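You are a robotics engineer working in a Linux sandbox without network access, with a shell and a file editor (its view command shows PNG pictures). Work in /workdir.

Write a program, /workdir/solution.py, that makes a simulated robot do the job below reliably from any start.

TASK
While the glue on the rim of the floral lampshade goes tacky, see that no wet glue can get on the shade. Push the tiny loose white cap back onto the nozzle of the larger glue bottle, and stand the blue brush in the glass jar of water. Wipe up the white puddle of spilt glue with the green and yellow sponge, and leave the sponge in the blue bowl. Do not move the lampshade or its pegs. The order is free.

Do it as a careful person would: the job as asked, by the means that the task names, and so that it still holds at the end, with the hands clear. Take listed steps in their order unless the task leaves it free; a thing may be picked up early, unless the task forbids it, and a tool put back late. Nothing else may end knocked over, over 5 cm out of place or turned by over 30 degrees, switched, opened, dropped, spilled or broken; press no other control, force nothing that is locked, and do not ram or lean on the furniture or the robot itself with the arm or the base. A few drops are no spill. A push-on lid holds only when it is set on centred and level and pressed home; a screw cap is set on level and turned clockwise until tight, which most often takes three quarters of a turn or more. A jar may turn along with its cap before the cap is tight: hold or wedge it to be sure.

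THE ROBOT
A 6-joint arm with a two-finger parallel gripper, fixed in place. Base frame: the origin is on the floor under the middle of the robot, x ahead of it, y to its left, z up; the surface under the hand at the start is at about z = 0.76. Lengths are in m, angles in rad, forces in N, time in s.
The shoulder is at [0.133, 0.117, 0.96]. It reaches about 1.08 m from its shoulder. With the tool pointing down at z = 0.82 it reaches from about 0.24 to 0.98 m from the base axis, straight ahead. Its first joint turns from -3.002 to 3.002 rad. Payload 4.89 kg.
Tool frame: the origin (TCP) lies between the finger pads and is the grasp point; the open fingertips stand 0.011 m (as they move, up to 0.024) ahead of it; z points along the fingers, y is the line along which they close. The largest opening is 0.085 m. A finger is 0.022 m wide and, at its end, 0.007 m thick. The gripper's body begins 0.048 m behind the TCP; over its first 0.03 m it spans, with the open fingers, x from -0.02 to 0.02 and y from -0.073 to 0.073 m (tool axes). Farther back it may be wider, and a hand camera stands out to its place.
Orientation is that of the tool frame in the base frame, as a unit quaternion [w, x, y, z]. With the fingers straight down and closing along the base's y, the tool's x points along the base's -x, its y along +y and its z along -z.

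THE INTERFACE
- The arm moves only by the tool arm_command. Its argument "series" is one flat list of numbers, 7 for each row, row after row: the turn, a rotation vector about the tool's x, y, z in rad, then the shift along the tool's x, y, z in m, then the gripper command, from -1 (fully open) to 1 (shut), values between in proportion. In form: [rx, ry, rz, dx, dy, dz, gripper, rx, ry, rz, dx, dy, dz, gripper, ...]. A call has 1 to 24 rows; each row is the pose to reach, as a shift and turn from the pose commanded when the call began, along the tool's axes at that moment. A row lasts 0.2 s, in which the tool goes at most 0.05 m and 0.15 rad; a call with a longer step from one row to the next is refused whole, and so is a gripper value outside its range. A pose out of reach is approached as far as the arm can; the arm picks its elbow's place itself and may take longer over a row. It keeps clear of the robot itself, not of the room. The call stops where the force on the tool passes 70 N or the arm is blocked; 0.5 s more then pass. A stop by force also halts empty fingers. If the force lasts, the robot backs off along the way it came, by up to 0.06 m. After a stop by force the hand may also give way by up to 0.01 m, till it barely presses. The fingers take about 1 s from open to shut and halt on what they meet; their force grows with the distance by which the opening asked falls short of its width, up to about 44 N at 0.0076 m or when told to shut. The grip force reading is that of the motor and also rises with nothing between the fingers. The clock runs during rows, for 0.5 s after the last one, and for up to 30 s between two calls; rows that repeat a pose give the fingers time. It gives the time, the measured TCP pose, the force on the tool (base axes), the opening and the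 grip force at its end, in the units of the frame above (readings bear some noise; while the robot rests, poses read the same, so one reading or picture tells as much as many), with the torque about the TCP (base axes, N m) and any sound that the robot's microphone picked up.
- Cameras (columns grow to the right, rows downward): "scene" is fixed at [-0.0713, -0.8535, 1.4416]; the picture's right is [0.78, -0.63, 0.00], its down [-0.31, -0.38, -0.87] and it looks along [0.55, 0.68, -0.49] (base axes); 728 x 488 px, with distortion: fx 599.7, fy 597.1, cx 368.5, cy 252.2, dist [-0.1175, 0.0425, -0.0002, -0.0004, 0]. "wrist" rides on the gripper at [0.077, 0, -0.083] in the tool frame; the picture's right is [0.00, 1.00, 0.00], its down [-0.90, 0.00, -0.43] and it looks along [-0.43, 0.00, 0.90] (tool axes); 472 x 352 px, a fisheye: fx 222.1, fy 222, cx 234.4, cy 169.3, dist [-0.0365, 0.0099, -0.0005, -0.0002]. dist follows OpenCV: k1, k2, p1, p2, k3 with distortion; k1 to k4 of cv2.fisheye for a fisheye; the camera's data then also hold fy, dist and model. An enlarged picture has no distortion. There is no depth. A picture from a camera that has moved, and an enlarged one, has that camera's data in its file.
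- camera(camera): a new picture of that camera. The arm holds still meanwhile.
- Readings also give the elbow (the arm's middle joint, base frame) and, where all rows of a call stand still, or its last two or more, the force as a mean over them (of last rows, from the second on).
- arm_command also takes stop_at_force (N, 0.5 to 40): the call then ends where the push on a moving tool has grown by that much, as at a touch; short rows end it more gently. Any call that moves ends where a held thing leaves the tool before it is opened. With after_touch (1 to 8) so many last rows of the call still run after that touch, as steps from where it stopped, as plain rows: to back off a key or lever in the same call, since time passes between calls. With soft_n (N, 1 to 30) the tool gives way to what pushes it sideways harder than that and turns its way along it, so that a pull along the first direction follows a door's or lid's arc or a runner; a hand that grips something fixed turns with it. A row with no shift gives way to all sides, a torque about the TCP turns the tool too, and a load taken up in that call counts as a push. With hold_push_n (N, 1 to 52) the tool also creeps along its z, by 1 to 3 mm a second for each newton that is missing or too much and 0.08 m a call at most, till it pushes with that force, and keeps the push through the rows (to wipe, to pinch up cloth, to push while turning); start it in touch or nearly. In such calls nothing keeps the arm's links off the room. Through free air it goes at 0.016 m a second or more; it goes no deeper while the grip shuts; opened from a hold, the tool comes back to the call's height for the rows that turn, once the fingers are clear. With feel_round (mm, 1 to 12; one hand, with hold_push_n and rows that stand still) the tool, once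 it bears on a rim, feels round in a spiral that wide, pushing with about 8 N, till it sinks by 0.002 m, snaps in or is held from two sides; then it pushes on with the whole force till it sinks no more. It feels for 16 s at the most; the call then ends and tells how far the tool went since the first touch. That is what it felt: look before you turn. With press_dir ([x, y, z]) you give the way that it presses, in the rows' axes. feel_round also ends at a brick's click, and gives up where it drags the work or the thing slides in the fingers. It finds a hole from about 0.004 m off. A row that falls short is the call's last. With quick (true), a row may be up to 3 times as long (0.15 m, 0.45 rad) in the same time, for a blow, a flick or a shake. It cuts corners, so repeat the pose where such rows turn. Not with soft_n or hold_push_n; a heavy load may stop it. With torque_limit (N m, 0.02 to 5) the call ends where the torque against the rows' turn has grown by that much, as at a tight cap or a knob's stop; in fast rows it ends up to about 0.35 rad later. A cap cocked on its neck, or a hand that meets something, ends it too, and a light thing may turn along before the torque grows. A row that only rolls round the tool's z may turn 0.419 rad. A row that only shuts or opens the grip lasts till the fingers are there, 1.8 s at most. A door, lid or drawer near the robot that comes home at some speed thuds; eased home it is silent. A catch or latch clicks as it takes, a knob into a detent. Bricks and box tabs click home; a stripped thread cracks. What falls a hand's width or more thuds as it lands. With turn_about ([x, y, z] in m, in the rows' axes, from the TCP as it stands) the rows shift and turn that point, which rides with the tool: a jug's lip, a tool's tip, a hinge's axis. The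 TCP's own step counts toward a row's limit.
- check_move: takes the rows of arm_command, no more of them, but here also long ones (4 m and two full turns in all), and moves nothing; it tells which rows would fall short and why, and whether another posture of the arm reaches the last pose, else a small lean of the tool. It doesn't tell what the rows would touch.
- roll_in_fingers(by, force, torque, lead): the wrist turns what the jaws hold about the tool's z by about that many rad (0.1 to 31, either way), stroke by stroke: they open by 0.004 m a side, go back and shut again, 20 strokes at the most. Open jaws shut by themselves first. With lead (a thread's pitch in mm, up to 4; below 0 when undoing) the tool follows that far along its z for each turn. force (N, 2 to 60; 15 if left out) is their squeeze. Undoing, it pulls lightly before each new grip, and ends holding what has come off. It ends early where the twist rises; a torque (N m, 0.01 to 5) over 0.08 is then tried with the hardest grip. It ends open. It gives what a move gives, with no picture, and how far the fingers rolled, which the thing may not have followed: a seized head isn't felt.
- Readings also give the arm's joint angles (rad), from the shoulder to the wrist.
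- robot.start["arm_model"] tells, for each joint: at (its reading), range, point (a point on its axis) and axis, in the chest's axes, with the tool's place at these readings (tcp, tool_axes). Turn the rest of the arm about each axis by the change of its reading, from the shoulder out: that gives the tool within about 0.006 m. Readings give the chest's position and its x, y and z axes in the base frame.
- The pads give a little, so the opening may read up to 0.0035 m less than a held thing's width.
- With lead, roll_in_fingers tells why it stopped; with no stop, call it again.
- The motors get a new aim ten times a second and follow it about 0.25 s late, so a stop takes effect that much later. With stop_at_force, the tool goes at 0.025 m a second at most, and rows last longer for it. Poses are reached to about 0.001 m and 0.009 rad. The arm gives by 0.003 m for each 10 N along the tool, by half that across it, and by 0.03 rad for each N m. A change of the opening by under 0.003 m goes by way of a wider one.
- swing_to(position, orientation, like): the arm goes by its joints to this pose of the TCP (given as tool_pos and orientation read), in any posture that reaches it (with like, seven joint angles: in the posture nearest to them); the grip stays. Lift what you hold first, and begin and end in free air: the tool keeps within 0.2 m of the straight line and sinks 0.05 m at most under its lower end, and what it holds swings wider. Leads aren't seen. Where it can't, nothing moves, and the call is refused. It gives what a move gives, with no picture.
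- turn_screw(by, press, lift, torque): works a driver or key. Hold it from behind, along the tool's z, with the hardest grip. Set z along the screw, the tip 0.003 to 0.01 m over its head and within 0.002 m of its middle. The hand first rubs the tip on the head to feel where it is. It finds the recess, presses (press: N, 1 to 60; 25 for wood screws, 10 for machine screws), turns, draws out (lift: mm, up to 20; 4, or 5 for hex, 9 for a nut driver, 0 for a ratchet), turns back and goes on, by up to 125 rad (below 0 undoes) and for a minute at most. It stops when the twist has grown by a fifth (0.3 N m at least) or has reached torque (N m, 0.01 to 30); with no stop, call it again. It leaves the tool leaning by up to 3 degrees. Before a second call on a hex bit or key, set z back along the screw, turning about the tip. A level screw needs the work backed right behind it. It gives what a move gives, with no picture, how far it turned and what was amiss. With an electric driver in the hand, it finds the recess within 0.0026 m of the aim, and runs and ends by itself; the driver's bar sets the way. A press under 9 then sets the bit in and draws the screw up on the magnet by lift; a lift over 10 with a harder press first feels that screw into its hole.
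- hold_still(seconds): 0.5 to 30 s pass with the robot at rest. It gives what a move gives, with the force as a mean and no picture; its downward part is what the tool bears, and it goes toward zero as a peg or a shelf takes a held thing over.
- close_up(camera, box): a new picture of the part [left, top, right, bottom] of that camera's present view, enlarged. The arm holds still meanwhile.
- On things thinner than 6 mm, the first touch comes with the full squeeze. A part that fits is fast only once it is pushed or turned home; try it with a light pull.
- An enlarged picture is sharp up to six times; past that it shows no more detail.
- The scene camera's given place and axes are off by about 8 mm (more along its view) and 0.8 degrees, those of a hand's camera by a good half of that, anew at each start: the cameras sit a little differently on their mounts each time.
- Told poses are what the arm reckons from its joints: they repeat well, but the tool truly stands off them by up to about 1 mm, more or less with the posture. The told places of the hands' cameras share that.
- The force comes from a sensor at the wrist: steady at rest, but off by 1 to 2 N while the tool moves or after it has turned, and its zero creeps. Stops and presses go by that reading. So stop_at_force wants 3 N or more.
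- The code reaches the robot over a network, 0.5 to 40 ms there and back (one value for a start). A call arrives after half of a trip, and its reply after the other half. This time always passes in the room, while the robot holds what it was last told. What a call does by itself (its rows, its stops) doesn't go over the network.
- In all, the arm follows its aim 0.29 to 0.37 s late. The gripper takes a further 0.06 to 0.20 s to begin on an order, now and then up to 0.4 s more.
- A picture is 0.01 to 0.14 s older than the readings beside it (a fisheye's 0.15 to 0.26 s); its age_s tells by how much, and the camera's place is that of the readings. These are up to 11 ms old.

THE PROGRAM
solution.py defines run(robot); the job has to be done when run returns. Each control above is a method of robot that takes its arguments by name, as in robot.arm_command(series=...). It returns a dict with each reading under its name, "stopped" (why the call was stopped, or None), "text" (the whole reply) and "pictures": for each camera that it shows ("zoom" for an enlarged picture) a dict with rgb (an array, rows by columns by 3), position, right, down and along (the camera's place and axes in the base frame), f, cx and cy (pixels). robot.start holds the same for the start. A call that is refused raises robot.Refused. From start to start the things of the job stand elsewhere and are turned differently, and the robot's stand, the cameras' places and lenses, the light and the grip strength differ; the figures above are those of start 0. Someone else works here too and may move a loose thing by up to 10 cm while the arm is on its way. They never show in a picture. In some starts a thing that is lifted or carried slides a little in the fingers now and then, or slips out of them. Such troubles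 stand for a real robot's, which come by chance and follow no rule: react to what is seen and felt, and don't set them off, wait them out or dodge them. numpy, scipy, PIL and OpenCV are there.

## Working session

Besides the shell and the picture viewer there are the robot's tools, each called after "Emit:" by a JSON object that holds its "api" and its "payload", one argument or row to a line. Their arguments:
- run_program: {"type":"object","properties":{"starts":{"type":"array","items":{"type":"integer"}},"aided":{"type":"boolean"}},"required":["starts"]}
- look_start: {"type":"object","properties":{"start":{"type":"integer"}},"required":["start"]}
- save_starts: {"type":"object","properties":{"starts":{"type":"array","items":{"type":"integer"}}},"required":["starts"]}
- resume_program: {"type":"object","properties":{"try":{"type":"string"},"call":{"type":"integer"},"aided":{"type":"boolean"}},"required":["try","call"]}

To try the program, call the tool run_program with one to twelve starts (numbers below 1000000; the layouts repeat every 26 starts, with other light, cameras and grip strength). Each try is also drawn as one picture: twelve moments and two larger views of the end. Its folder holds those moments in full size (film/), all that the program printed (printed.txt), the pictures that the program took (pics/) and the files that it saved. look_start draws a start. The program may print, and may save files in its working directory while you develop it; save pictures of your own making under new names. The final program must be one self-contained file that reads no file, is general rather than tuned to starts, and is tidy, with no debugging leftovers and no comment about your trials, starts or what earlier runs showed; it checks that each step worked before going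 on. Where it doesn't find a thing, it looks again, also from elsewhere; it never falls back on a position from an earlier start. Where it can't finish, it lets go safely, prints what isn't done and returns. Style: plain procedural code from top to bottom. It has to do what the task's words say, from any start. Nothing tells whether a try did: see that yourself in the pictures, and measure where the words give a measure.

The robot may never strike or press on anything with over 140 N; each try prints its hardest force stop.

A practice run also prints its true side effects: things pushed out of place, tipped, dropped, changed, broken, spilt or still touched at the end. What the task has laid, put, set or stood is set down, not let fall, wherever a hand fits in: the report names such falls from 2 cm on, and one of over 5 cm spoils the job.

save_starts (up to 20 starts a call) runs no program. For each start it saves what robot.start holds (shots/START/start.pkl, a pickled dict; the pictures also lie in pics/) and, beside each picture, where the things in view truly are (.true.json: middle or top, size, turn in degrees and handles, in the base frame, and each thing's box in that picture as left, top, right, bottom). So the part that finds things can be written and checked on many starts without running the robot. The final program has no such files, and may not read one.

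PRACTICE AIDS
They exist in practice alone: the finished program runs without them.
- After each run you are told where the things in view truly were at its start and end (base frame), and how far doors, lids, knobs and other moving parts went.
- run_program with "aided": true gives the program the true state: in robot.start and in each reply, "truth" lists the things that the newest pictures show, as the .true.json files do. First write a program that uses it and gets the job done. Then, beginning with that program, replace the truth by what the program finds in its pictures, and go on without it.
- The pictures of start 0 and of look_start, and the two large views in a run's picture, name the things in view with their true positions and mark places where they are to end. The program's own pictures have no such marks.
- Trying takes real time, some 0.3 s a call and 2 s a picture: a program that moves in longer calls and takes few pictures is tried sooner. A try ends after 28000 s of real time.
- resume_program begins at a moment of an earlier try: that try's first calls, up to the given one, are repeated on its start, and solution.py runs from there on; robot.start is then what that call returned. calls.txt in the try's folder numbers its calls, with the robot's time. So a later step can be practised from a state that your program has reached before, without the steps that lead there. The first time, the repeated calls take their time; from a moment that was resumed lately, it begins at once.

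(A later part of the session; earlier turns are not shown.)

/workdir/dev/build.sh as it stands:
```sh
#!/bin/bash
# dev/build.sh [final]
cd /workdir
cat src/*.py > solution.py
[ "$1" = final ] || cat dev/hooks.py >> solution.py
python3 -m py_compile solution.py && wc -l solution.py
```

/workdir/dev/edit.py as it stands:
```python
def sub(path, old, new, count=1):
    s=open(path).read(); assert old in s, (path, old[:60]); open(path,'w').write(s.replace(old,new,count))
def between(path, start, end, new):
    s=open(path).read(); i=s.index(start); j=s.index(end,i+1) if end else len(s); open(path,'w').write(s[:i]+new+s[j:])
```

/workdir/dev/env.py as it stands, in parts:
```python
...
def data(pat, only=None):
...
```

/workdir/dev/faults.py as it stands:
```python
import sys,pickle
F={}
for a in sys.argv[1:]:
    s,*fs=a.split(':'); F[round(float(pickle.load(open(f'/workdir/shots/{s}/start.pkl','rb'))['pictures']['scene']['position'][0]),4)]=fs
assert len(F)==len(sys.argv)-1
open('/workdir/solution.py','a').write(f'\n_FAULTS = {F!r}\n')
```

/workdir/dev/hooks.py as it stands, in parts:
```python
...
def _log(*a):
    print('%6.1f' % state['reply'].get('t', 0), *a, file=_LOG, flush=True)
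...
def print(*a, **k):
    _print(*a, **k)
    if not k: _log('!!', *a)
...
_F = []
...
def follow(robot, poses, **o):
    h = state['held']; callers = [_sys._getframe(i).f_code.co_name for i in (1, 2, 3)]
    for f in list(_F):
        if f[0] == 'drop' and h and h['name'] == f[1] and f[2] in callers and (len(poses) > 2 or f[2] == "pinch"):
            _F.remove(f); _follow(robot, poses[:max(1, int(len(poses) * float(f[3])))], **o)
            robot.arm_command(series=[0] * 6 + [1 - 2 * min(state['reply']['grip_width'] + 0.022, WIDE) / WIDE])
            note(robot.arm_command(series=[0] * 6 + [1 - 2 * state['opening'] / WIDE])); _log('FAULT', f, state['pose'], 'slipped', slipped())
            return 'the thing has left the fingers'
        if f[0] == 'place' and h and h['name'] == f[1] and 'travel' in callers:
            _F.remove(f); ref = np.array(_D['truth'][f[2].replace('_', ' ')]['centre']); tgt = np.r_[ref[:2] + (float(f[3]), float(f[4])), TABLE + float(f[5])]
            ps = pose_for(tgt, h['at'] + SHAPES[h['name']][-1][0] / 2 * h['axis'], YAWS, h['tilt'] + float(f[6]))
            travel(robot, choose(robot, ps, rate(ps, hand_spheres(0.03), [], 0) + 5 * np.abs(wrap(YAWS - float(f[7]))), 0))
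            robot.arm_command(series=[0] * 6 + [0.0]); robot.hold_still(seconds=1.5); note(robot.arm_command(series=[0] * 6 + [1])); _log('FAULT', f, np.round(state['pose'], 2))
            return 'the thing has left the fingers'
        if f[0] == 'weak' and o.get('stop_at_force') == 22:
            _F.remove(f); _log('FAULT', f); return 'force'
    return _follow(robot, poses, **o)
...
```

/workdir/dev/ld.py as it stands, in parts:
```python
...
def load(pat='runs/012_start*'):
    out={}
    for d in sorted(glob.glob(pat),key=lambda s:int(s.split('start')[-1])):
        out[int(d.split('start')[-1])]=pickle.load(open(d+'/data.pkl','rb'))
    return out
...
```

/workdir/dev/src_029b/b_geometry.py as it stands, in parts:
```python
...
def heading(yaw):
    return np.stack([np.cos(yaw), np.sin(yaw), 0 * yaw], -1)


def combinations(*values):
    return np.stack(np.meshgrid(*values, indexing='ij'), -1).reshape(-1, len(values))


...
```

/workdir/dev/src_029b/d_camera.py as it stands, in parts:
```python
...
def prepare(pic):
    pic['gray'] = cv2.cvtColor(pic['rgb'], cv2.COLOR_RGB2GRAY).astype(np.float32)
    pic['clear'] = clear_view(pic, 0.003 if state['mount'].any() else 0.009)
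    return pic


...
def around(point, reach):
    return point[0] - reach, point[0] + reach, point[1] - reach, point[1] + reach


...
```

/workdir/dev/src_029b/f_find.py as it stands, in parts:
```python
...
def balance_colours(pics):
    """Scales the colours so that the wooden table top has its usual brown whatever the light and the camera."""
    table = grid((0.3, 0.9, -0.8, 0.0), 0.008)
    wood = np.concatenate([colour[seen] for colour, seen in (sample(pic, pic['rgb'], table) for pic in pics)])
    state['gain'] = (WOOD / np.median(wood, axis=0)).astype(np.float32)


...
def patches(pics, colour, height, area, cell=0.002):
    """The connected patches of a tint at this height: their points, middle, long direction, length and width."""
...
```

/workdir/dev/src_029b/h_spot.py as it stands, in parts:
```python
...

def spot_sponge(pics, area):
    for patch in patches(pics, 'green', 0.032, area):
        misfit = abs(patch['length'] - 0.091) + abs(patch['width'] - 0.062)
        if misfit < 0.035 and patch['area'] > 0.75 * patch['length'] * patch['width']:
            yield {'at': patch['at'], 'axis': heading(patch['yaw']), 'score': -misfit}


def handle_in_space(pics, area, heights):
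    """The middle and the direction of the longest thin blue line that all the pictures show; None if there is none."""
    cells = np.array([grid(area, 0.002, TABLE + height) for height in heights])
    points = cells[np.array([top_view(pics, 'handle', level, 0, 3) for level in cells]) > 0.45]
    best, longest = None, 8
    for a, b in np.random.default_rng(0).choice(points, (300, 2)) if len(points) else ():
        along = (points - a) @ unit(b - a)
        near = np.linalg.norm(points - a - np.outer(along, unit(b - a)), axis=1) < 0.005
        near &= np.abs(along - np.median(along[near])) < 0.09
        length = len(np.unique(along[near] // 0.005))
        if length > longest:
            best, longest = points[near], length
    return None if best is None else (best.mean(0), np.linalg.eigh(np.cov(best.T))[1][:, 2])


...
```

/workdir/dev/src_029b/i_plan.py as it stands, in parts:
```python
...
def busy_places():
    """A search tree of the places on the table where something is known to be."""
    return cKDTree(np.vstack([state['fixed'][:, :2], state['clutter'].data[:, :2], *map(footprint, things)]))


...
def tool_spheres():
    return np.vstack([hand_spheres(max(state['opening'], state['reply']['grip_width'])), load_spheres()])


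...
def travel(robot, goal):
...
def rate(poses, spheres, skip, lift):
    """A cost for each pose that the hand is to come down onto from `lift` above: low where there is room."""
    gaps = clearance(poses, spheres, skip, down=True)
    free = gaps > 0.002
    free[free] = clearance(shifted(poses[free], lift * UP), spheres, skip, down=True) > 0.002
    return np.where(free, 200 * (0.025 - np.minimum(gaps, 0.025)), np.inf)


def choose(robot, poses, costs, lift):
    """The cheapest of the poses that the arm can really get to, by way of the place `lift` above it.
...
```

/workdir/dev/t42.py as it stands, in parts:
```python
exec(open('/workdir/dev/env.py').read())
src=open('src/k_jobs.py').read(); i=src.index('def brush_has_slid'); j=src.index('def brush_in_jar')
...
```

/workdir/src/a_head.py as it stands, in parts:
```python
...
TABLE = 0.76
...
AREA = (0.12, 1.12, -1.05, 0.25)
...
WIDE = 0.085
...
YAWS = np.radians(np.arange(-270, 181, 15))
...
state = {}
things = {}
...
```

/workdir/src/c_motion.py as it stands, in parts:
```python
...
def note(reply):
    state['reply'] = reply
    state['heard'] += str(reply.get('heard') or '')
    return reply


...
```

```bash
cd /workdir; for s in 212 209 260 262 263 267 269 271; do echo "== $s"; grep -E "< brush_has_slid|!!|glue_left [0-9]|False" runs/030_start$s/log.txt | cut -c1-170; done; grep -n -B14 -A6 "not where it was" runs/030_start260/log.txt | cut -c1-170
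```

```text
== 212
 178.4 < glue_left 0 cpu 0.2
 279.0 < brush_has_slid (np.False_, [117.6, 0.0, 42.0], [-1.0, -0.0, -0.2]) cpu 0.2
 308.7 !! All done.
== 209
 176.2 < glue_left 0 cpu 0.2
 276.5 < brush_has_slid (np.False_, [90.1, -0.0, 103.6], [-0.8, 0.0, -0.6]) cpu 0.1
 307.0 !! All done.
== 260
 178.7 < glue_left 0 cpu 0.2
 262.3 refine brush 1 False [0.07]  pose [0.38, -0.18, 0.79, -0.38, 0.7] cpu 0.3
 262.3 !! Setback: the brush is not where it was
 269.6 refine brush 1 False [0.13]  pose [0.41, -0.19, 0.86, -0.38, 0.52] cpu 0.3
 280.7 refine brush 2 False [0.1]  pose [0.34, -0.15, 0.91, -1.57, -0.35] cpu 0.5
 331.2 refine jar 1 False [0.]  pose [0.54, -0.26, 1.04, -0.26, -1.22] cpu 0.3
 345.1 < brush_has_slid (np.True_, [140.5, 0.0, 97.8], [-0.9, 0.0, -0.5]) cpu 0.1
 347.4 refine jar 1 False [0.]  pose [0.56, -0.29, 1.04, 1.57, -1.08] cpu 0.4
 361.2 < brush_has_slid (np.False_, [140.5, 0.0, 97.8], [-0.9, 0.0, -0.5]) cpu 0.2
 394.8 !! All done.
== 262
 178.8 < glue_left 0 cpu 0.2
 275.0 refine jar 1 False [0.]  pose [0.6, -0.3, 1.0, -2.62, -1.23] cpu 0.3
 288.4 < brush_has_slid (np.False_, [113.1, -0.0, 62.8], [-0.9, -0.0, -0.3]) cpu 0.1
 323.6 !! All done.
== 263
 173.7 < glue_left 0 cpu 0.2
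 266.4 refine jar 1 False [0.4]  pose [0.52, -0.3, 1.0, 1.05, -1.4] cpu 0.3
 285.3 < brush_has_slid (np.False_, [117.4, 0.0, 41.5], [-1.0, -0.0, -0.2]) cpu 0.1
 314.8 !! All done.
== 267
 176.4 < glue_left 0 cpu 0.2
 272.0 < brush_has_slid (np.True_, [84.3, 0.0, 107.5], [-0.7, 0.0, -0.7]) cpu 0.1
 276.5 < brush_has_slid (np.False_, [84.3, 0.0, 107.5], [-0.7, 0.0, -0.7]) cpu 0.2
 305.8 !! All done.
== 269
 173.6 < glue_left 0 cpu 0.2
 269.8 < brush_has_slid (np.False_, [103.1, -0.0, 84.5], [-0.9, -0.0, -0.5]) cpu 0.1
 302.0 !! All done.
== 271
 189.6 < glue_left 0 cpu 0.2
 286.4 < brush_has_slid (np.False_, [101.6, -0.0, 111.3], [-0.8, 0.0, -0.6]) cpu 0.1
 317.7 !! All done.
134- 245.1   #184 rows 1 [0.7531, -0.2117, 1.004] F [0.2, -0.3, -0.7] w 0.0367 gf 0.1   q [-0.485, 0.564, 0.0, 1.194, 1.756, 1.564, 0.557] elbow [0.264, -0.0999, 1.3191]
135- 245.9 > choose 0.07
136- 245.9 < choose [0.379, -0.178, 0.786, -0.376, 0.698] gap  cpu 0.0
137- 245.9   #186 rows 14 [0.3788, -0.1791, 0.8566] F [-0.5, -1.2, -1.1] w 0.0367 gf 0.1   q [-0.733, 0.316, 0.0, 1.981, 1.627, 1.796, -0.278] elbow [0.1632, -0.0829, 1.3
138- 252.3 refine brush 1 True [0.91]  pose [0.38, -0.18, 0.86, -0.38, 0.7] cpu 0.4
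139- 252.3 > choose 0.07
140- 252.3 < choose [0.379, -0.179, 0.786, -0.381, 0.698] gap  cpu 0.0
141- 252.3   #191 rows 1 [0.3789, -0.1802, 0.8566] F [-0.8, -1.0, -1.5] w 0.0367 gf 0.0   q [-0.735, 0.316, 0.0, 1.981, 1.627, 1.796, -0.279] elbow [0.1632, -0.0829, 1.36
142- 255.5   #192 rows 2 [0.3791, -0.1803, 0.8026] F [-0.2, -1.5, -1.0] w 0.0367 gf 0.0   q [-0.733, 0.417, 0.0, 2.019, 1.766, 1.796, -0.278] elbow [0.1931, -0.1099, 1.34
143- 256.5   #193 rows 11 [0.3787, -0.1797, 0.7846] F [-0.3, 0.4, 0.8] w 0.0367 gf 0.1 stopped in row 11: the force on the tool changed by as much as was asked; the comma
144- 260.4   #195 rows 1 [0.3798, -0.1793, 0.7857] F [-0.7, 0.6, 0.1] w 0.0367 gf 0.0   q [-0.731, 0.452, 0.0, 2.03, 1.812, 1.794, -0.278] elbow [0.203, -0.1191, 1.3423]
145- 261.2 > close_on brush 0.0 0.004 0.011
146- 261.2 > confirm brush 0.012
147- 262.3 refine brush 1 False [0.07]  pose [0.38, -0.18, 0.79, -0.38, 0.7] cpu 0.3
148: 262.3 !! Setback: the brush is not where it was
149- 262.3 > recover
150- 264.1   #199 rows 4 [0.3796, -0.1793, 0.8565] F [-0.4, 0.7, -0.6] w 0.0367 gf 0.1   q [-0.733, 0.316, 0.0, 1.981, 1.628, 1.794, -0.278] elbow [0.163, -0.083, 1.364]
151- 265.5 > stand_brush
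152- 265.5 > choose 0.07
153- 265.5 < choose [0.41, -0.192, 0.787, -0.381, 0.524] gap  cpu 0.0
154- 265.5   #201 rows 2 [0.4095, -0.1915, 0.8576] F [-0.8, 0.5, -0.1] w 0.0367 gf 0.1   q [-0.733, 0.274, 0.0, 2.002, 1.78, 1.747, -0.311] elbow [0.1498, -0.072, 1.3691]
```

View /workdir/runs/030_start260/film.png

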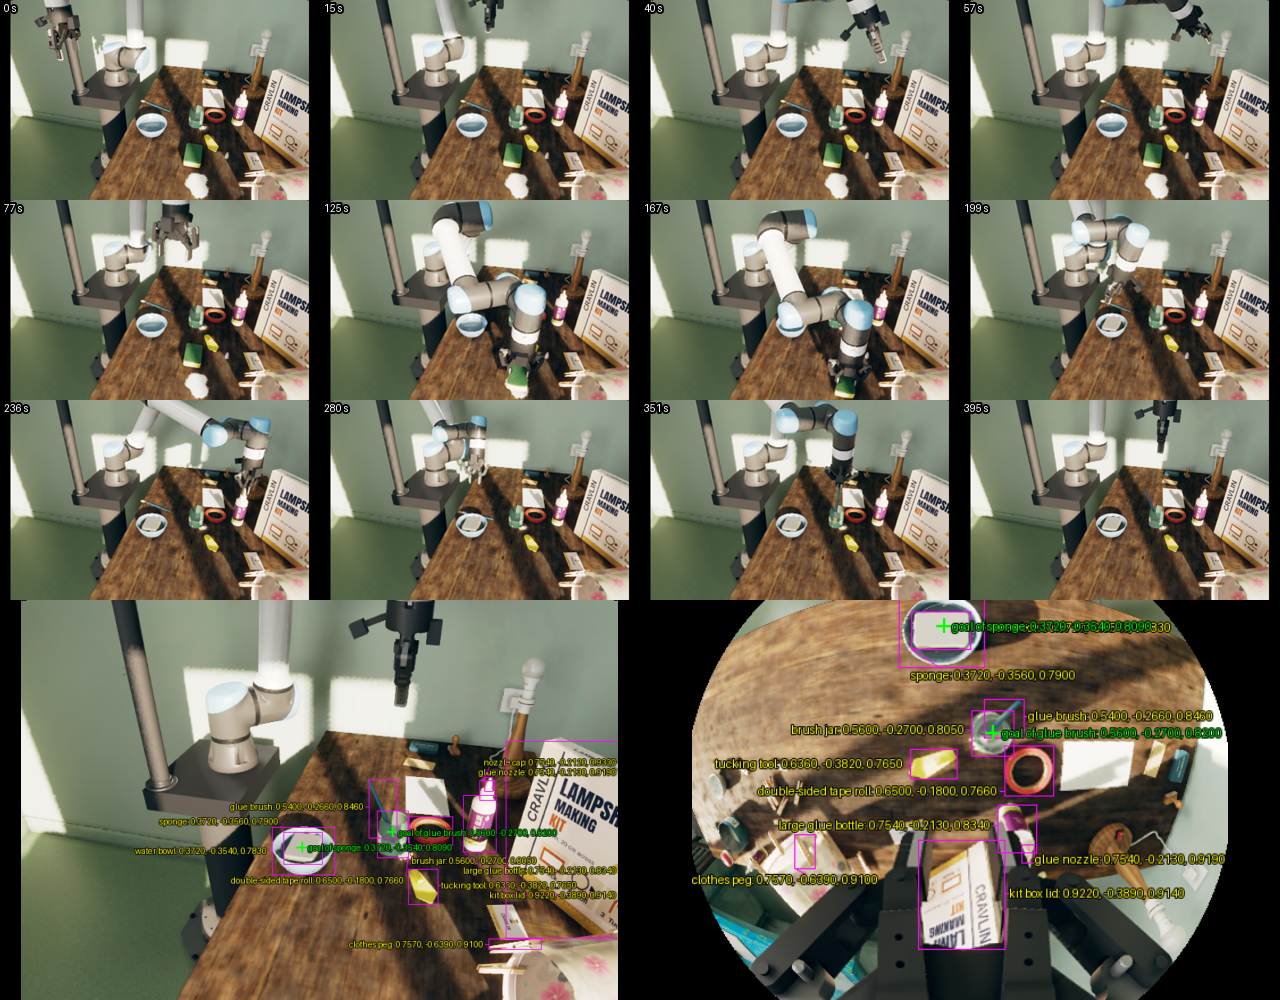

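```bash
cd /workdir && grep -l "FAULT \['drop', 'sponge'" runs/*/log.txt | while read f; do echo $f; grep -A12 "FAULT \['drop', 'sponge'" $f | grep -E "FAULT|MOVED sponge|!!" | cut -c1-220; done; python3 - <<'E'
import json,glob
t=json.load(open(glob.glob('/workdir/shots/0/pics/*scene.true.json')[0]))
for x in (t if isinstance(t,list) else t.get('things',t)):
    if 'sponge' in str(x.get('name')): print(x)
E
```

```text
runs/020_start18/log.txt
 189.3 FAULT ['drop', 'sponge', 'leave_sponge', '0.5'] [ 0.39302351 -0.62680827  0.8225     -1.57079633  0.        ] slipped False
 189.3 !! Setback: a move ended early: the thing has left the fingers
 195.4 !! Setback: a move ended early: the thing has left the fingers
runs/020_start21/log.txt
 124.5 FAULT ['drop', 'sponge', 'rub', '0.5'] [ 0.53299999 -0.54362918  0.8465     -1.57079633  0.        ] slipped True
 124.5 !! Setback: a move ended early: the thing has left the fingers
runs/021_start9/log.txt
 178.3 FAULT ['drop', 'sponge', 'look_at', '0.9'] [ 0.59479108 -0.61647106  0.94473792 -1.57079633 -0.2625    ] slipped True
 178.3 !! Setback: a move ended early: the thing has left the fingers
{'name': 'sponge', 'centre': [0.57, -0.48, 0.776], 'corners': [[0.6, -0.525, 0.763], [0.6, -0.435, 0.763], [0.54, -0.435, 0.763], [0.54, -0.525, 0.789]], 'top_z': 0.792, 'box': [500, 374, 572, 435]}
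```

```bash
cd /workdir && cat > dev/t43.py <<'E'
exec(open('/workdir/dev/env.py').read())
for pat in sys.argv[1:]:
  for s,D in data(pat):
    pics=D['pics']; balance_colours(pics)
    out=[]
    for colour in ('green','gaudy'):
        for patch in patches(pics, colour, 0.032, AREA):
            misfit = abs(patch['length'] - 0.091) + abs(patch['width'] - 0.062)
            if misfit<0.05: out.append('%s %s %dx%d fill %.2f'%(colour[:2],np.round(patch['at'][:2],2),patch['length']*1000,patch['width']*1000,patch['area']/patch['length']/patch['width']))
    print(s,' | '.join(out))
E
python3 dev/t43.py 'runs/029_start*' 'runs/030_start*'
python3 - <<'E'
exec(open('/workdir/dev/edit.py').read())
sub('/workdir/dev/hooks.py',"        if f[0] == 'weak'","""        if f[0] == 'tumble' and h and h['name'] == 'sponge' and 'travel' in callers and (f[1] == 'early' or 'left' in things['puddle']):
            _F.remove(f); ps = combinations(np.arange(0.40, 0.62, 0.025), np.arange(-0.7, -0.1, 0.025), [TABLE + float(f[3])], YAWS[::2], [float(f[2])])
            room = np.minimum(busy_places().query(ps[:, :2])[0], 0.14)
            travel(robot, choose(robot, ps, rate(ps, tool_spheres(), [], 0) - 100 * room, 0))
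            robot.arm_command(series=[0] * 6 + [-1.0]); robot.hold_still(seconds=1.5); note(robot.arm_command(series=[0] * 6 + [1 - 2 * state['opening'] / WIDE])); _log('FAULT', f, np.round(state['pose'], 2))
            return 'the thing has left the fingers'
        if f[0] == 'weak'""")
sub('/workdir/src/h_spot.py',"""    for patch in patches(pics, 'green', 0.032, area):
        misfit""","""    for patch in patches(pics, 'green', 0.032, area):
        misfit""")
E
```

```text
209 gr [ 0.22 -0.35] 68x39 fill 0.27 | gr [ 0.57 -0.48] 95x67 fill 0.96 | gr [ 0.74 -0.28] 59x56 fill 0.67 | gr [ 0.82 -1.03] 107x49 fill 0.47 | ga [ 0.57 -0.48] 94x66 fill 0.97 | ga [ 0.66 -0.19] 104x65 fill 0.25
212 gr [ 0.53 -0.33] 67x61 fill 0.80 | gr [ 0.57 -0.53] 95x65 fill 0.98 | ga [ 0.57 -0.53] 95x66 fill 0.95 | ga [ 0.65 -0.25] 101x72 fill 0.22
213 gr [ 0.28 -0.63] 90x42 fill 0.39 | gr [ 0.28 -0.12] 73x45 fill 0.53 | gr [ 0.59 -0.2 ] 60x51 fill 0.73 | gr [ 0.62 -0.43] 98x69 fill 0.92 | gr [ 0.88 -0.99] 98x83 fill 0.28 | ga [ 0.62 -0.43] 93x65 fill 0.97 | ga [ 0.72 -0.16] 99x39 fill 0.30
214 gr [ 0.52 -0.53] 95x65 fill 0.96 | ga [ 0.52 -0.53] 95x64 fill 0.96 | ga [ 0.6  -0.25] 105x77 fill 0.24
218 gr [ 0.54 -0.28] 71x41 fill 0.61 | gr [ 0.57 -0.53] 97x67 fill 0.95 | ga [ 0.57 -0.53] 95x66 fill 0.96 | ga [ 0.65 -0.25] 99x73 fill 0.27 | ga [ 0.63 -0.43] 91x43 fill 0.67
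230 gr [ 0.18 -1.03] 111x33 fill 0.53 | gr [ 0.57 -0.48] 97x67 fill 0.94 | ga [ 0.57 -0.48] 94x65 fill 0.97 | ga [ 0.67 -0.21] 99x37 fill 0.34
232 gr [ 0.17 -1.02] 94x67 fill 0.48 | gr [ 0.5 -0.3] 61x60 fill 0.69 | gr [ 0.52 -0.53] 97x69 fill 0.93 | ga [ 0.52 -0.53] 95x65 fill 0.97 | ga [ 0.58 -0.43] 85x39 fill 0.63 | ga [ 0.62 -0.26] 100x40 fill 0.29 | ga [ 1.07 -0.7 ] 108x78 fill 0.42
233 gr [0.21 0.07] 102x50 fill 0.53 | gr [ 0.62 -0.54] 99x69 fill 0.93 | gr [ 0.61 -0.32] 75x47 fill 0.71 | ga [ 0.62 -0.54] 99x66 fill 0.91
209 gr [ 0.57 -0.48] 95x67 fill 0.95 | gr [ 0.74 -0.28] 59x56 fill 0.65 | ga [ 0.57 -0.48] 94x64 fill 0.98 | ga [ 0.65 -0.19] 104x85 fill 0.24
212 gr [ 0.53 -0.33] 68x61 fill 0.80 | gr [ 0.57 -0.53] 95x67 fill 0.95 | ga [ 0.57 -0.53] 93x66 fill 0.97 | ga [ 0.64 -0.25] 103x73 fill 0.22
260 gr [ 0.55 -0.27] 67x38 fill 0.70 | gr [ 0.57 -0.48] 98x67 fill 0.94 | gr [ 0.83 -1.03] 85x42 fill 0.63 | ga [ 0.57 -0.48] 94x65 fill 0.98 | ga [ 0.67 -0.21] 98x38 fill 0.33
262 gr [ 0.58 -0.31] 62x59 fill 0.71 | gr [ 0.62 -0.53] 97x67 fill 0.94 | ga [ 0.62 -0.53] 93x65 fill 0.97
263 gr [ 0.23 -0.92] 114x61 fill 0.41 | gr [ 0.57 -0.48] 98x69 fill 0.90 | gr [ 0.83 -1.03] 80x44 fill 0.48 | ga [ 0.57 -0.48] 94x66 fill 0.96 | ga [ 0.65 -0.2 ] 102x78 fill 0.26
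267 gr [0.2  0.19] 71x31 fill 0.60 | gr [ 0.54 -0.22] 64x41 fill 0.69 | gr [ 0.57 -0.48] 98x69 fill 0.92 | gr [ 0.83 -1.03] 85x41 fill 0.42 | ga [ 0.57 -0.48] 96x67 fill 0.92 | ga [ 0.66 -0.19] 107x63 fill 0.25
269 gr [0.19 0.12] 73x34 fill 0.43 | gr [ 0.55 -0.27] 70x42 fill 0.66 | gr [ 0.57 -0.48] 98x69 fill 0.93 | gr [ 0.83 -1.03] 94x48 fill 0.43 | ga [ 0.57 -0.48] 96x66 fill 0.95 | ga [ 0.67 -0.21] 95x37 fill 0.35
271 gr [ 0.22 -0.51] 103x67 fill 0.48 | gr [ 0.54 -0.55] 98x67 fill 0.92 | gr [ 0.55 -0.32] 69x41 fill 0.70 | ga [ 0.54 -0.55] 96x68 fill 0.92 | ga [ 0.67 -0.26] 94x32 fill 0.31
```

```bash
cd /workdir && python3 - <<'E'
exec(open('/workdir/dev/edit.py').read())
between('src/h_spot.py','def spot_sponge','def handle_in_space','''def spot_sponge(pics, area):
    """The sponge shows its green side or, if it has tumbled, its yellow one."""
    for colour in ('green', 'gaudy'):
        for patch in patches(pics, colour, 0.032, area):
            misfit = abs(patch['length'] - 0.091) + abs(patch['width'] - 0.062)
            if misfit < 0.035 and patch['area'] > 0.75 * patch['length'] * patch['width']:
                yield {'at': patch['at'], 'axis': heading(patch['yaw']), 'score': -misfit}


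''')
E
cat > dev/t44.py <<'E'
exec(open('/workdir/dev/env.py').read())
for pat in sys.argv[1:]:
  for s,D in data(pat):
    balance_colours(D['pics']); out=[]
    for r in D['records']:
        if r['name']=='sponge':
            zs=[prepare(dict(z)) for z in r['zooms']]; t=r['truth'].get('sponge')
            o=[]
            for colour in ('green','gaudy'):
                for patch in patches(zs, colour, 0.032, around(r['before']['at'],0.1)):
                    misfit = abs(patch['length'] - 0.091) + abs(patch['width'] - 0.062)
                    if misfit<0.035: o.append('%s %dx%d %.2f %s'%(colour[:2],patch['length']*1000,patch['width']*1000,patch['area']/patch['length']/patch['width'],t and np.round((patch['at'][:2]-t['centre'][:2])*1000)))
            out.append(', '.join(o))
    print(s,' | '.join(out))
E
python3 dev/t44.py 'runs/019_start*' 'runs/020_start*'
```

```text
3 gr 95x63 0.97 [-1.  0.], ga 93x63 0.98 [-1. -1.] | gr 94x63 0.93 [0. 1.], ga 89x63 0.92 [-0.  1.]
9 gr 93x63 0.99 [1. 1.], ga 93x63 0.99 [1. 1.] | gr 95x66 0.92 [1. 2.], ga 92x61 0.95 [1. 2.]
11 gr 96x66 0.94 [ 1. -1.], ga 95x65 0.94 [ 0. -1.] | gr 95x65 0.92 [ 2. -1.], ga 97x65 0.90 [ 2. -1.]
12 gr 96x66 0.93 [ 1. -0.], ga 95x65 0.94 [ 1. -0.] | gr 96x66 0.91 [1. 0.], ga 93x64 0.92 [ 1. -0.]
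13 gr 95x65 0.96 [1. 0.], ga 95x63 0.97 [2. 2.] | gr 94x66 0.92 [1. 1.], ga 92x61 0.92 [1. 2.]
14 gr 97x66 0.94 [ 1. -0.], ga 98x65 0.92 [ 2. -1.] | gr 97x66 0.92 [ 1. -0.], ga 99x64 0.87 [ 3. -1.]
15 gr 93x66 0.97 [2. 0.], ga 95x63 0.99 [1. 1.] | gr 95x66 0.90 [1. 1.], ga 92x63 0.94 [1. 1.]
24 gr 95x65 0.97 [1. 1.], ga 93x63 0.99 [-0.  0.] | gr 94x66 0.93 [1. 2.], ga 92x63 0.95 [-0.  1.]
16 gr 93x65 0.96 [-0.  0.], ga 93x63 0.98 [1. 0.] | gr 93x65 0.87 [1. 2.], ga 90x63 0.87 [-0.  2.]
17 gr 96x66 0.96 [ 1. -0.], ga 96x66 0.93 [ 1. -0.] | gr 96x63 0.96 [2. 1.], ga 92x61 0.97 [1. 1.]
18 gr 94x63 0.99 [0. 2.], ga 96x63 0.98 [0. 3.] | gr 96x63 0.94 [1. 3.], ga 92x61 0.97 [0. 3.]
19 gr 94x53 0.82 [-6.  3.], ga 94x55 0.79 [-7.  3.] | gr 93x65 0.97 [-0.  1.], ga 95x63 0.97 [1. 2.] | gr 93x63 0.97 [1. 1.], ga 93x61 0.96 [-0.  1.]
20 gr 96x66 0.94 [0. 1.], ga 95x65 0.95 [1. 0.] | gr 96x65 0.92 [0. 2.], ga 95x65 0.93 [1. 1.]
21 gr 95x66 0.97 [-0.  0.], ga 93x64 0.97 [ 1. -1.] | gr 96x66 0.93 [-0.  1.], ga 92x61 0.97 [-0.  1.] | gr 92x65 0.99 [-1.  0.], ga 92x63 0.97 [-2.  0.] | gr 94x63 0.99 [0. 0.], ga 94x63 0.98 [0. 0.] | gr 95x63 0.95 [1. 1.], ga 92x61 0.98 [0. 1.]
```

```bash
cd /workdir && dev/build.sh && python3 dev/faults.py 2:tumble,early,-1.45,0.22:skip,cap_bottle,stand_brush 7:tumble,late,-1.45,0.25:skip,cap_bottle,stand_brush 13:tumble,late,-0.7,0.19:skip,cap_bottle,stand_brush 16:tumble,early,-1.7,0.2:skip,cap_bottle,stand_brush && tail -2 solution.py | cut -c1-200
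```

```text
1478 solution.py

_FAULTS = {0.9239: ['tumble,early,-1.45,0.22', 'skip,cap_bottle,stand_brush'], 0.9893: ['tumble,late,-1.45,0.25', 'skip,cap_bottle,stand_brush'], 0.5317: ['tumble,late,-0.7,0.19', 'skip,cap_bottle,sta
```

Emit:
{"api": "run_program", "payload": {
  "starts": [2,7,13,16],
  "aided": true
}}

```text
start 2: the program ran to its end; ended at 1735 s after 1650 calls; force stops 0; side effects: sponge was laid on the spill, not wiped over it; picture: runs/031_start2/film.png
truly, at the start (base frame, m): glue nozzle middle [0.773, -0.401, 0.919], turned -167.0 degrees; glue brush middle [0.44, -0.155, 0.764], turned 5.0 degrees; brush jar middle [0.587, -0.31, 0.805], turned 124.0 degrees; sponge middle [0.62, -0.53, 0.776]; water bowl middle [0.436, -0.693, 0.783], turned 19.0 degrees; double-sided tape roll middle [0.7, -0.23, 0.766], turned -90.0 degrees; large glue bottle middle [0.773, -0.401, 0.834], turned -167.0 degrees; tucking tool middle [0.686, -0.432, 0.765], turned -65.0 degrees; lining panel middle [0.685, -0.05, 0.76], turned -86.0 degrees
truly, at the end (base frame, m): glue nozzle middle [0.773, -0.401, 0.919], turned -167.0 degrees; glue brush middle [0.44, -0.155, 0.764], turned 5.0 degrees; brush jar middle [0.587, -0.31, 0.805], turned 124.0 degrees; sponge middle [0.453, -0.374, 0.776]; water bowl middle [0.436, -0.693, 0.783], turned 19.0 degrees; large glue bottle middle [0.773, -0.401, 0.834], turned -167.0 degrees; tucking tool middle [0.686, -0.432, 0.765], turned -65.0 degrees; double-sided tape roll middle [0.7, -0.23, 0.766], turned -90.0 degrees
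truly, parts that move: peg lever turns from 0 (shut) to 15 (open) degrees: 7.3 at the start, 7.3 to 7.3 on the way, 7.3 at the end; peg lever turns from 0 (shut) to 15 (open) degrees: 7.3 at the start, 7.3 to 7.3 on the way, 7.3 at the end; kit box lid turns from 0 (shut) to 170 (open) degrees: 0 at the start, 0 to 0 on the way, 0 at the end; peg lever turns from 0 (shut) to 15 (open) degrees: 7.3 at the start, 7.3 to 7.3 on the way, 7.3 at the end; peg lever turns from 0 (shut) to 15 (open) degrees: 7.3 at the start, 7.3 to 7.3 on the way, 7.3 at the end; lamp switch turns from -11 (shut) to 11 (open) degrees: -11 at the start, -11 to -11 on the way, -11 at the end; peg lever turns from 0 (shut) to 15 (open) degrees: -0 at the start, -0 to -0 on the way, -0 at the end; peg lever turns from 0 (shut) to 15 (open) degrees: -0 at the start, -0 to -0 on the way, -0 at the end
Setback: a move ended early: the thing has left the fingers
Setback: the sponge was not found
Setback: the sponge was not found
Setback: the sponge was not found
Setback: the sponge was not found
Setback: the sponge was not found
Setback: the sponge was not found
Setback: the sponge was not found
Setback: the sponge was not found
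Setback: the sponge was not found
Setback: the sponge was not found
Setback: the sponge was not found
Setback: the sponge was not found
Setback: the sponge was not found
Setback: the sponge was not found
Setback: the sponge was not found
Not done: wiping up the puddle, leaving the sponge in the bowl

start 7: the program ran to its end; ended at 993 s after 874 calls; force stops 0; side effects: sponge was dropped, not set down; picture: runs/031_start7/film.png
truly, at the start (base frame, m): glue nozzle middle [0.771, -0.368, 0.919], turned 69.0 degrees; glue brush middle [0.32, -0.294, 0.764], turned 34.0 degrees; brush jar middle [0.545, -0.22, 0.805], turned -94.0 degrees; sponge middle [0.57, -0.48, 0.776]; water bowl middle [0.375, -0.625, 0.783], turned 78.0 degrees
truly, at the end (base frame, m): glue nozzle middle [0.771, -0.368, 0.919], turned 69.0 degrees; glue brush middle [0.32, -0.294, 0.764], turned 34.0 degrees; brush jar middle [0.545, -0.22, 0.805], turned -94.0 degrees; sponge middle [0.427, -0.412, 0.807]; water bowl middle [0.375, -0.625, 0.783], turned 78.0 degrees; large glue bottle middle [0.771, -0.368, 0.834], turned 69.0 degrees; tucking tool middle [0.636, -0.381, 0.765], turned -65.0 degrees; double-sided tape roll middle [0.65, -0.18, 0.766], turned -90.0 degrees; nozzle cap middle [0.7, -0.45, 0.774], turned -90.0 degrees; kit box lid middle [0.922, -0.389, 0.914], turned to 0.0 degrees (shut 0.0, open 170.0); clothes peg middle [0.757, -0.639, 0.91], turned 17.0 degrees
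truly, parts that move: kit box lid turns from 0 (shut) to 170 (open) degrees: 0 at the start, 0 to 0 on the way, 0 at the end; peg lever turns from 0 (shut) to 15 (open) degrees: 7.3 at the start, 7.3 to 7.3 on the way, 7.3 at the end; peg lever turns from 0 (shut) to 15 (open) degrees: 7.3 at the start, 7.3 to 7.3 on the way, 7.3 at the end; peg lever turns from 0 (shut) to 15 (open) degrees: 7.3 at the start, 7.3 to 7.3 on the way, 7.3 at the end; peg lever turns from 0 (shut) to 15 (open) degrees: -0 at the start, -0 to -0 on the way, -0 at the end; peg lever turns from 0 (shut) to 15 (open) degrees: -0 at the start, -0 to -0 on the way, -0 at the end; peg lever turns from 0 (shut) to 15 (open) degrees: 7.3 at the start, 7.3 to 7.3 on the way, 7.3 at the end; lamp switch turns from -11 (shut) to 11 (open) degrees: -11 at the start, -11 to -11 on the way, -11 at the end
Setback: a move ended early: the thing has left the fingers
Setback: the sponge was not found
Setback: the sponge was not found
Setback: the sponge was not found
Setback: the sponge was not found
Setback: the sponge was not found
Setback: the sponge was not found
Setback: the sponge was not found
Not done: leaving the sponge in the bowl

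start 13: the program ran to its end; ended at 255 s after 196 calls; force stops 0; side effects: none; picture: runs/031_start13/film.png
truly, at the start (base frame, m): glue nozzle middle [0.753, -0.235, 0.919], turned -33.0 degrees; glue brush middle [0.427, -0.11, 0.764], turned -161.0 degrees; brush jar middle [0.56, -0.27, 0.805], turned -90.0 degrees; sponge middle [0.57, -0.48, 0.776]; water bowl middle [0.461, -0.751, 0.783], turned 144.0 degrees; double-sided tape roll middle [0.65, -0.18, 0.766], turned -90.0 degrees; large glue bottle middle [0.753, -0.235, 0.834], turned -33.0 degrees; tucking tool middle [0.636, -0.382, 0.765], turned -65.0 degrees; lining panel middle [0.635, 0.0, 0.76], turned -86.0 degrees
truly, at the end (base frame, m): glue nozzle middle [0.753, -0.235, 0.919], turned -33.0 degrees; glue brush middle [0.427, -0.11, 0.764], turned -161.0 degrees; brush jar middle [0.56, -0.27, 0.805], turned -90.0 degrees; sponge middle [0.458, -0.751, 0.79]; water bowl middle [0.461, -0.751, 0.783], turned 144.0 degrees; large glue bottle middle [0.753, -0.235, 0.834], turned -33.0 degrees; tucking tool middle [0.636, -0.382, 0.765], turned -65.0 degrees; nozzle cap middle [0.7, -0.45, 0.774], turned -90.0 degrees; double-sided tape roll middle [0.65, -0.18, 0.766], turned -90.0 degrees; clothes peg middle [0.757, -0.639, 0.91], turned 17.0 degrees; kit box lid middle [0.922, -0.389, 0.914], turned to 0.0 degrees (shut 0.0, open 170.0)
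truly, parts that move: kit box lid turns from 0 (shut) to 170 (open) degrees: 0 at the start, 0 to 0 on the way, 0 at the end; peg lever turns from 0 (shut) to 15 (open) degrees: 7.3 at the start, 7.3 to 7.3 on the way, 7.3 at the end; peg lever turns from 0 (shut) to 15 (open) degrees: 7.3 at the start, 7.3 to 7.3 on the way, 7.3 at the end; peg lever turns from 0 (shut) to 15 (open) degrees: 7.3 at the start, 7.3 to 7.3 on the way, 7.3 at the end; peg lever turns from 0 (shut) to 15 (open) degrees: 7.3 at the start, 7.3 to 7.3 on the way, 7.3 at the end; peg lever turns from 0 (shut) to 15 (open) degrees: -0 at the start, -0 to -0 on the way, -0 at the end; lamp switch turns from -11 (shut) to 11 (open) degrees: -11 at the start, -11 to -11 on the way, -11 at the end; peg lever turns from 0 (shut) to 15 (open) degrees: 7.3 at the start, 7.3 to 7.3 on the way, 7.3 at the end
Setback: a move ended early: the thing has left the fingers
All done.

start 16: the program ran to its end; ended at 380 s after 245 calls; force stops 0; side effects: none; picture: runs/031_start16/film.png
truly, at the start (base frame, m): glue nozzle middle [0.715, -0.534, 0.919], turned 172.0 degrees; glue brush middle [0.413, -0.244, 0.764], turned -70.0 degrees; brush jar middle [0.56, -0.27, 0.805], turned -90.0 degrees; sponge middle [0.57, -0.48, 0.776]; water bowl middle [0.364, -0.602, 0.783], turned -102.0 degrees; light bulb middle [0.865, 0.1, 1.087], turned -90.0 degrees; shade ring middle [0.865, 0.1, 1.03], turned -90.0 degrees; lining panel middle [0.635, 0.0, 0.76], turned -86.0 degrees; double-sided tape roll middle [0.65, -0.18, 0.766], turned -90.0 degrees; lamp switch middle [0.815, 0.1, 0.796], turned to -11.0 degrees (shut -11.0, open 11.0); wooden lamp base middle [0.865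, 0.1, 0.909], turned -90.0 degrees
truly, at the end (base frame, m): glue nozzle middle [0.715, -0.534, 0.919], turned 172.0 degrees; glue brush middle [0.413, -0.244, 0.764], turned -70.0 degrees; brush jar middle [0.56, -0.27, 0.805], turned -90.0 degrees; sponge middle [0.364, -0.601, 0.79]; water bowl middle [0.364, -0.602, 0.783], turned -102.0 degrees; tucking tool middle [0.636, -0.381, 0.765], turned -65.0 degrees; large glue bottle middle [0.715, -0.534, 0.834], turned 172.0 degrees; nozzle cap middle [0.7, -0.45, 0.774], turned -90.0 degrees; double-sided tape roll middle [0.65, -0.18, 0.766], turned -90.0 degrees; clothes peg middle [0.757, -0.639, 0.91], turned 17.0 degrees
truly, parts that move: lamp switch turns from -11 (shut) to 11 (open) degrees: -11 at the start, -11 to -11 on the way, -11 at the end; kit box lid turns from 0 (shut) to 170 (open) degrees: 0 at the start, 0 to 0 on the way, 0 at the end; peg lever turns from 0 (shut) to 15 (open) degrees: 7.3 at the start, 7.3 to 7.3 on the way, 7.3 at the end; peg lever turns from 0 (shut) to 15 (open) degrees: 7.3 at the start, 7.3 to 7.3 on the way, 7.3 at the end; peg lever turns from 0 (shut) to 15 (open) degrees: 7.3 at the start, 7.3 to 7.3 on the way, 7.3 at the end; peg lever turns from 0 (shut) to 15 (open) degrees: -0 at the start, -0 to -0 on the way, -0 at the end; peg lever turns from 0 (shut) to 15 (open) degrees: 7.3 at the start, 7.3 to 7.3 on the way, 7.3 at the end; peg lever turns from 0 (shut) to 15 (open) degrees: -0 at the start, -0 to -0 on the way, -0 at the end
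Setback: a move ended early: the thing has left the fingers
Setback: there is still glue on the table
All done.
```

```bash
cd /workdir && cat > dev/t45.py <<'E'
exec(open('/workdir/dev/env.py').read())
ims=[]
for s,D in data('runs/031_start*'):
    balance_colours(D['pics'])
    log=open('runs/031_start%d/log.txt'%s).read()
    print(s,[l[:150] for l in log.split('\n') if 'MOVED sponge' in l or 'glue_left' in l and '<' in l or 'FAULT' in l][:8])
    n0=[int(l.split('#')[1].split()[0]) for l in log.split('FAULT')[0].split('\n') if '#' in l][-1]
    ps=[p for p in D['photos'] if p['n']>n0 and not p['held']]
    k={2:0,7:2,13:2,16:0}[s]
    ims+= [p['rgb'] for p in ps[k:k+4]]
    print(ps[k+1]['truth'].get('sponge'))
cv2.imwrite('dev/m.png',np.vstack([np.hstack(ims[i:i+4]) for i in range(0,16,4)])[...,::-1])
E
python3 dev/t45.py
```

```text
2 [" 129.0 FAULT ['tumble', 'early', '-1.45', '0.22'] [ 0.45 -0.42  0.98 -1.57 -1.45]"]
{'name': 'sponge', 'centre': [0.453, -0.374, 0.776], 'corners': [[0.485, -0.331, 0.789], [0.425, -0.328, 0.789], [0.421, -0.418, 0.789], [0.481, -0.421, 0.789]], 'top_z': 0.792}
7 [' 184.1 < glue_left 0 cpu 0.3', " 192.3 FAULT ['tumble', 'late', '-1.45', '0.25'] [ 0.43 -0.4   1.01 -1.57 -1.45]"]
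{'name': 'sponge', 'centre': [0.427, -0.412, 0.807], 'corners': [[0.459, -0.398, 0.841], [0.395, -0.395, 0.84], [0.395, -0.427, 0.775], [0.457, -0.429, 0.773]], 'top_z': 0.855}
13 [' 175.2 < glue_left 0 cpu 0.2', " 183.4 FAULT ['tumble', 'late', '-0.7', '0.19'] [ 0.4  -0.52  0.95 -1.57 -0.7 ]"]
{'name': 'sponge', 'centre': [0.401, -0.565, 0.776], 'corners': [[0.433, -0.522, 0.789], [0.373, -0.519, 0.789], [0.368, -0.608, 0.789], [0.428, -0.611, 0.789]], 'top_z': 0.792}
16 [" 133.1 FAULT ['tumble', 'early', '-1.7', '0.2'] [ 0.5  -0.45  0.96 -0.52 -1.7 ]", ' 234.9 < glue_left 139 cpu 0.2', ' 273.9 < glue_left 4 cpu 0.3', ' 313.5 < glue_left 23 cpu 0.2', ' 355.6 < glue_left 2 cpu 0.2']
{'name': 'sponge', 'centre': [0.564, -0.496, 0.776], 'corners': [[0.618, -0.502, 0.777], [0.549, -0.444, 0.789], [0.511, -0.49, 0.777], [0.579, -0.547, 0.789]], 'top_z': 0.792}
```

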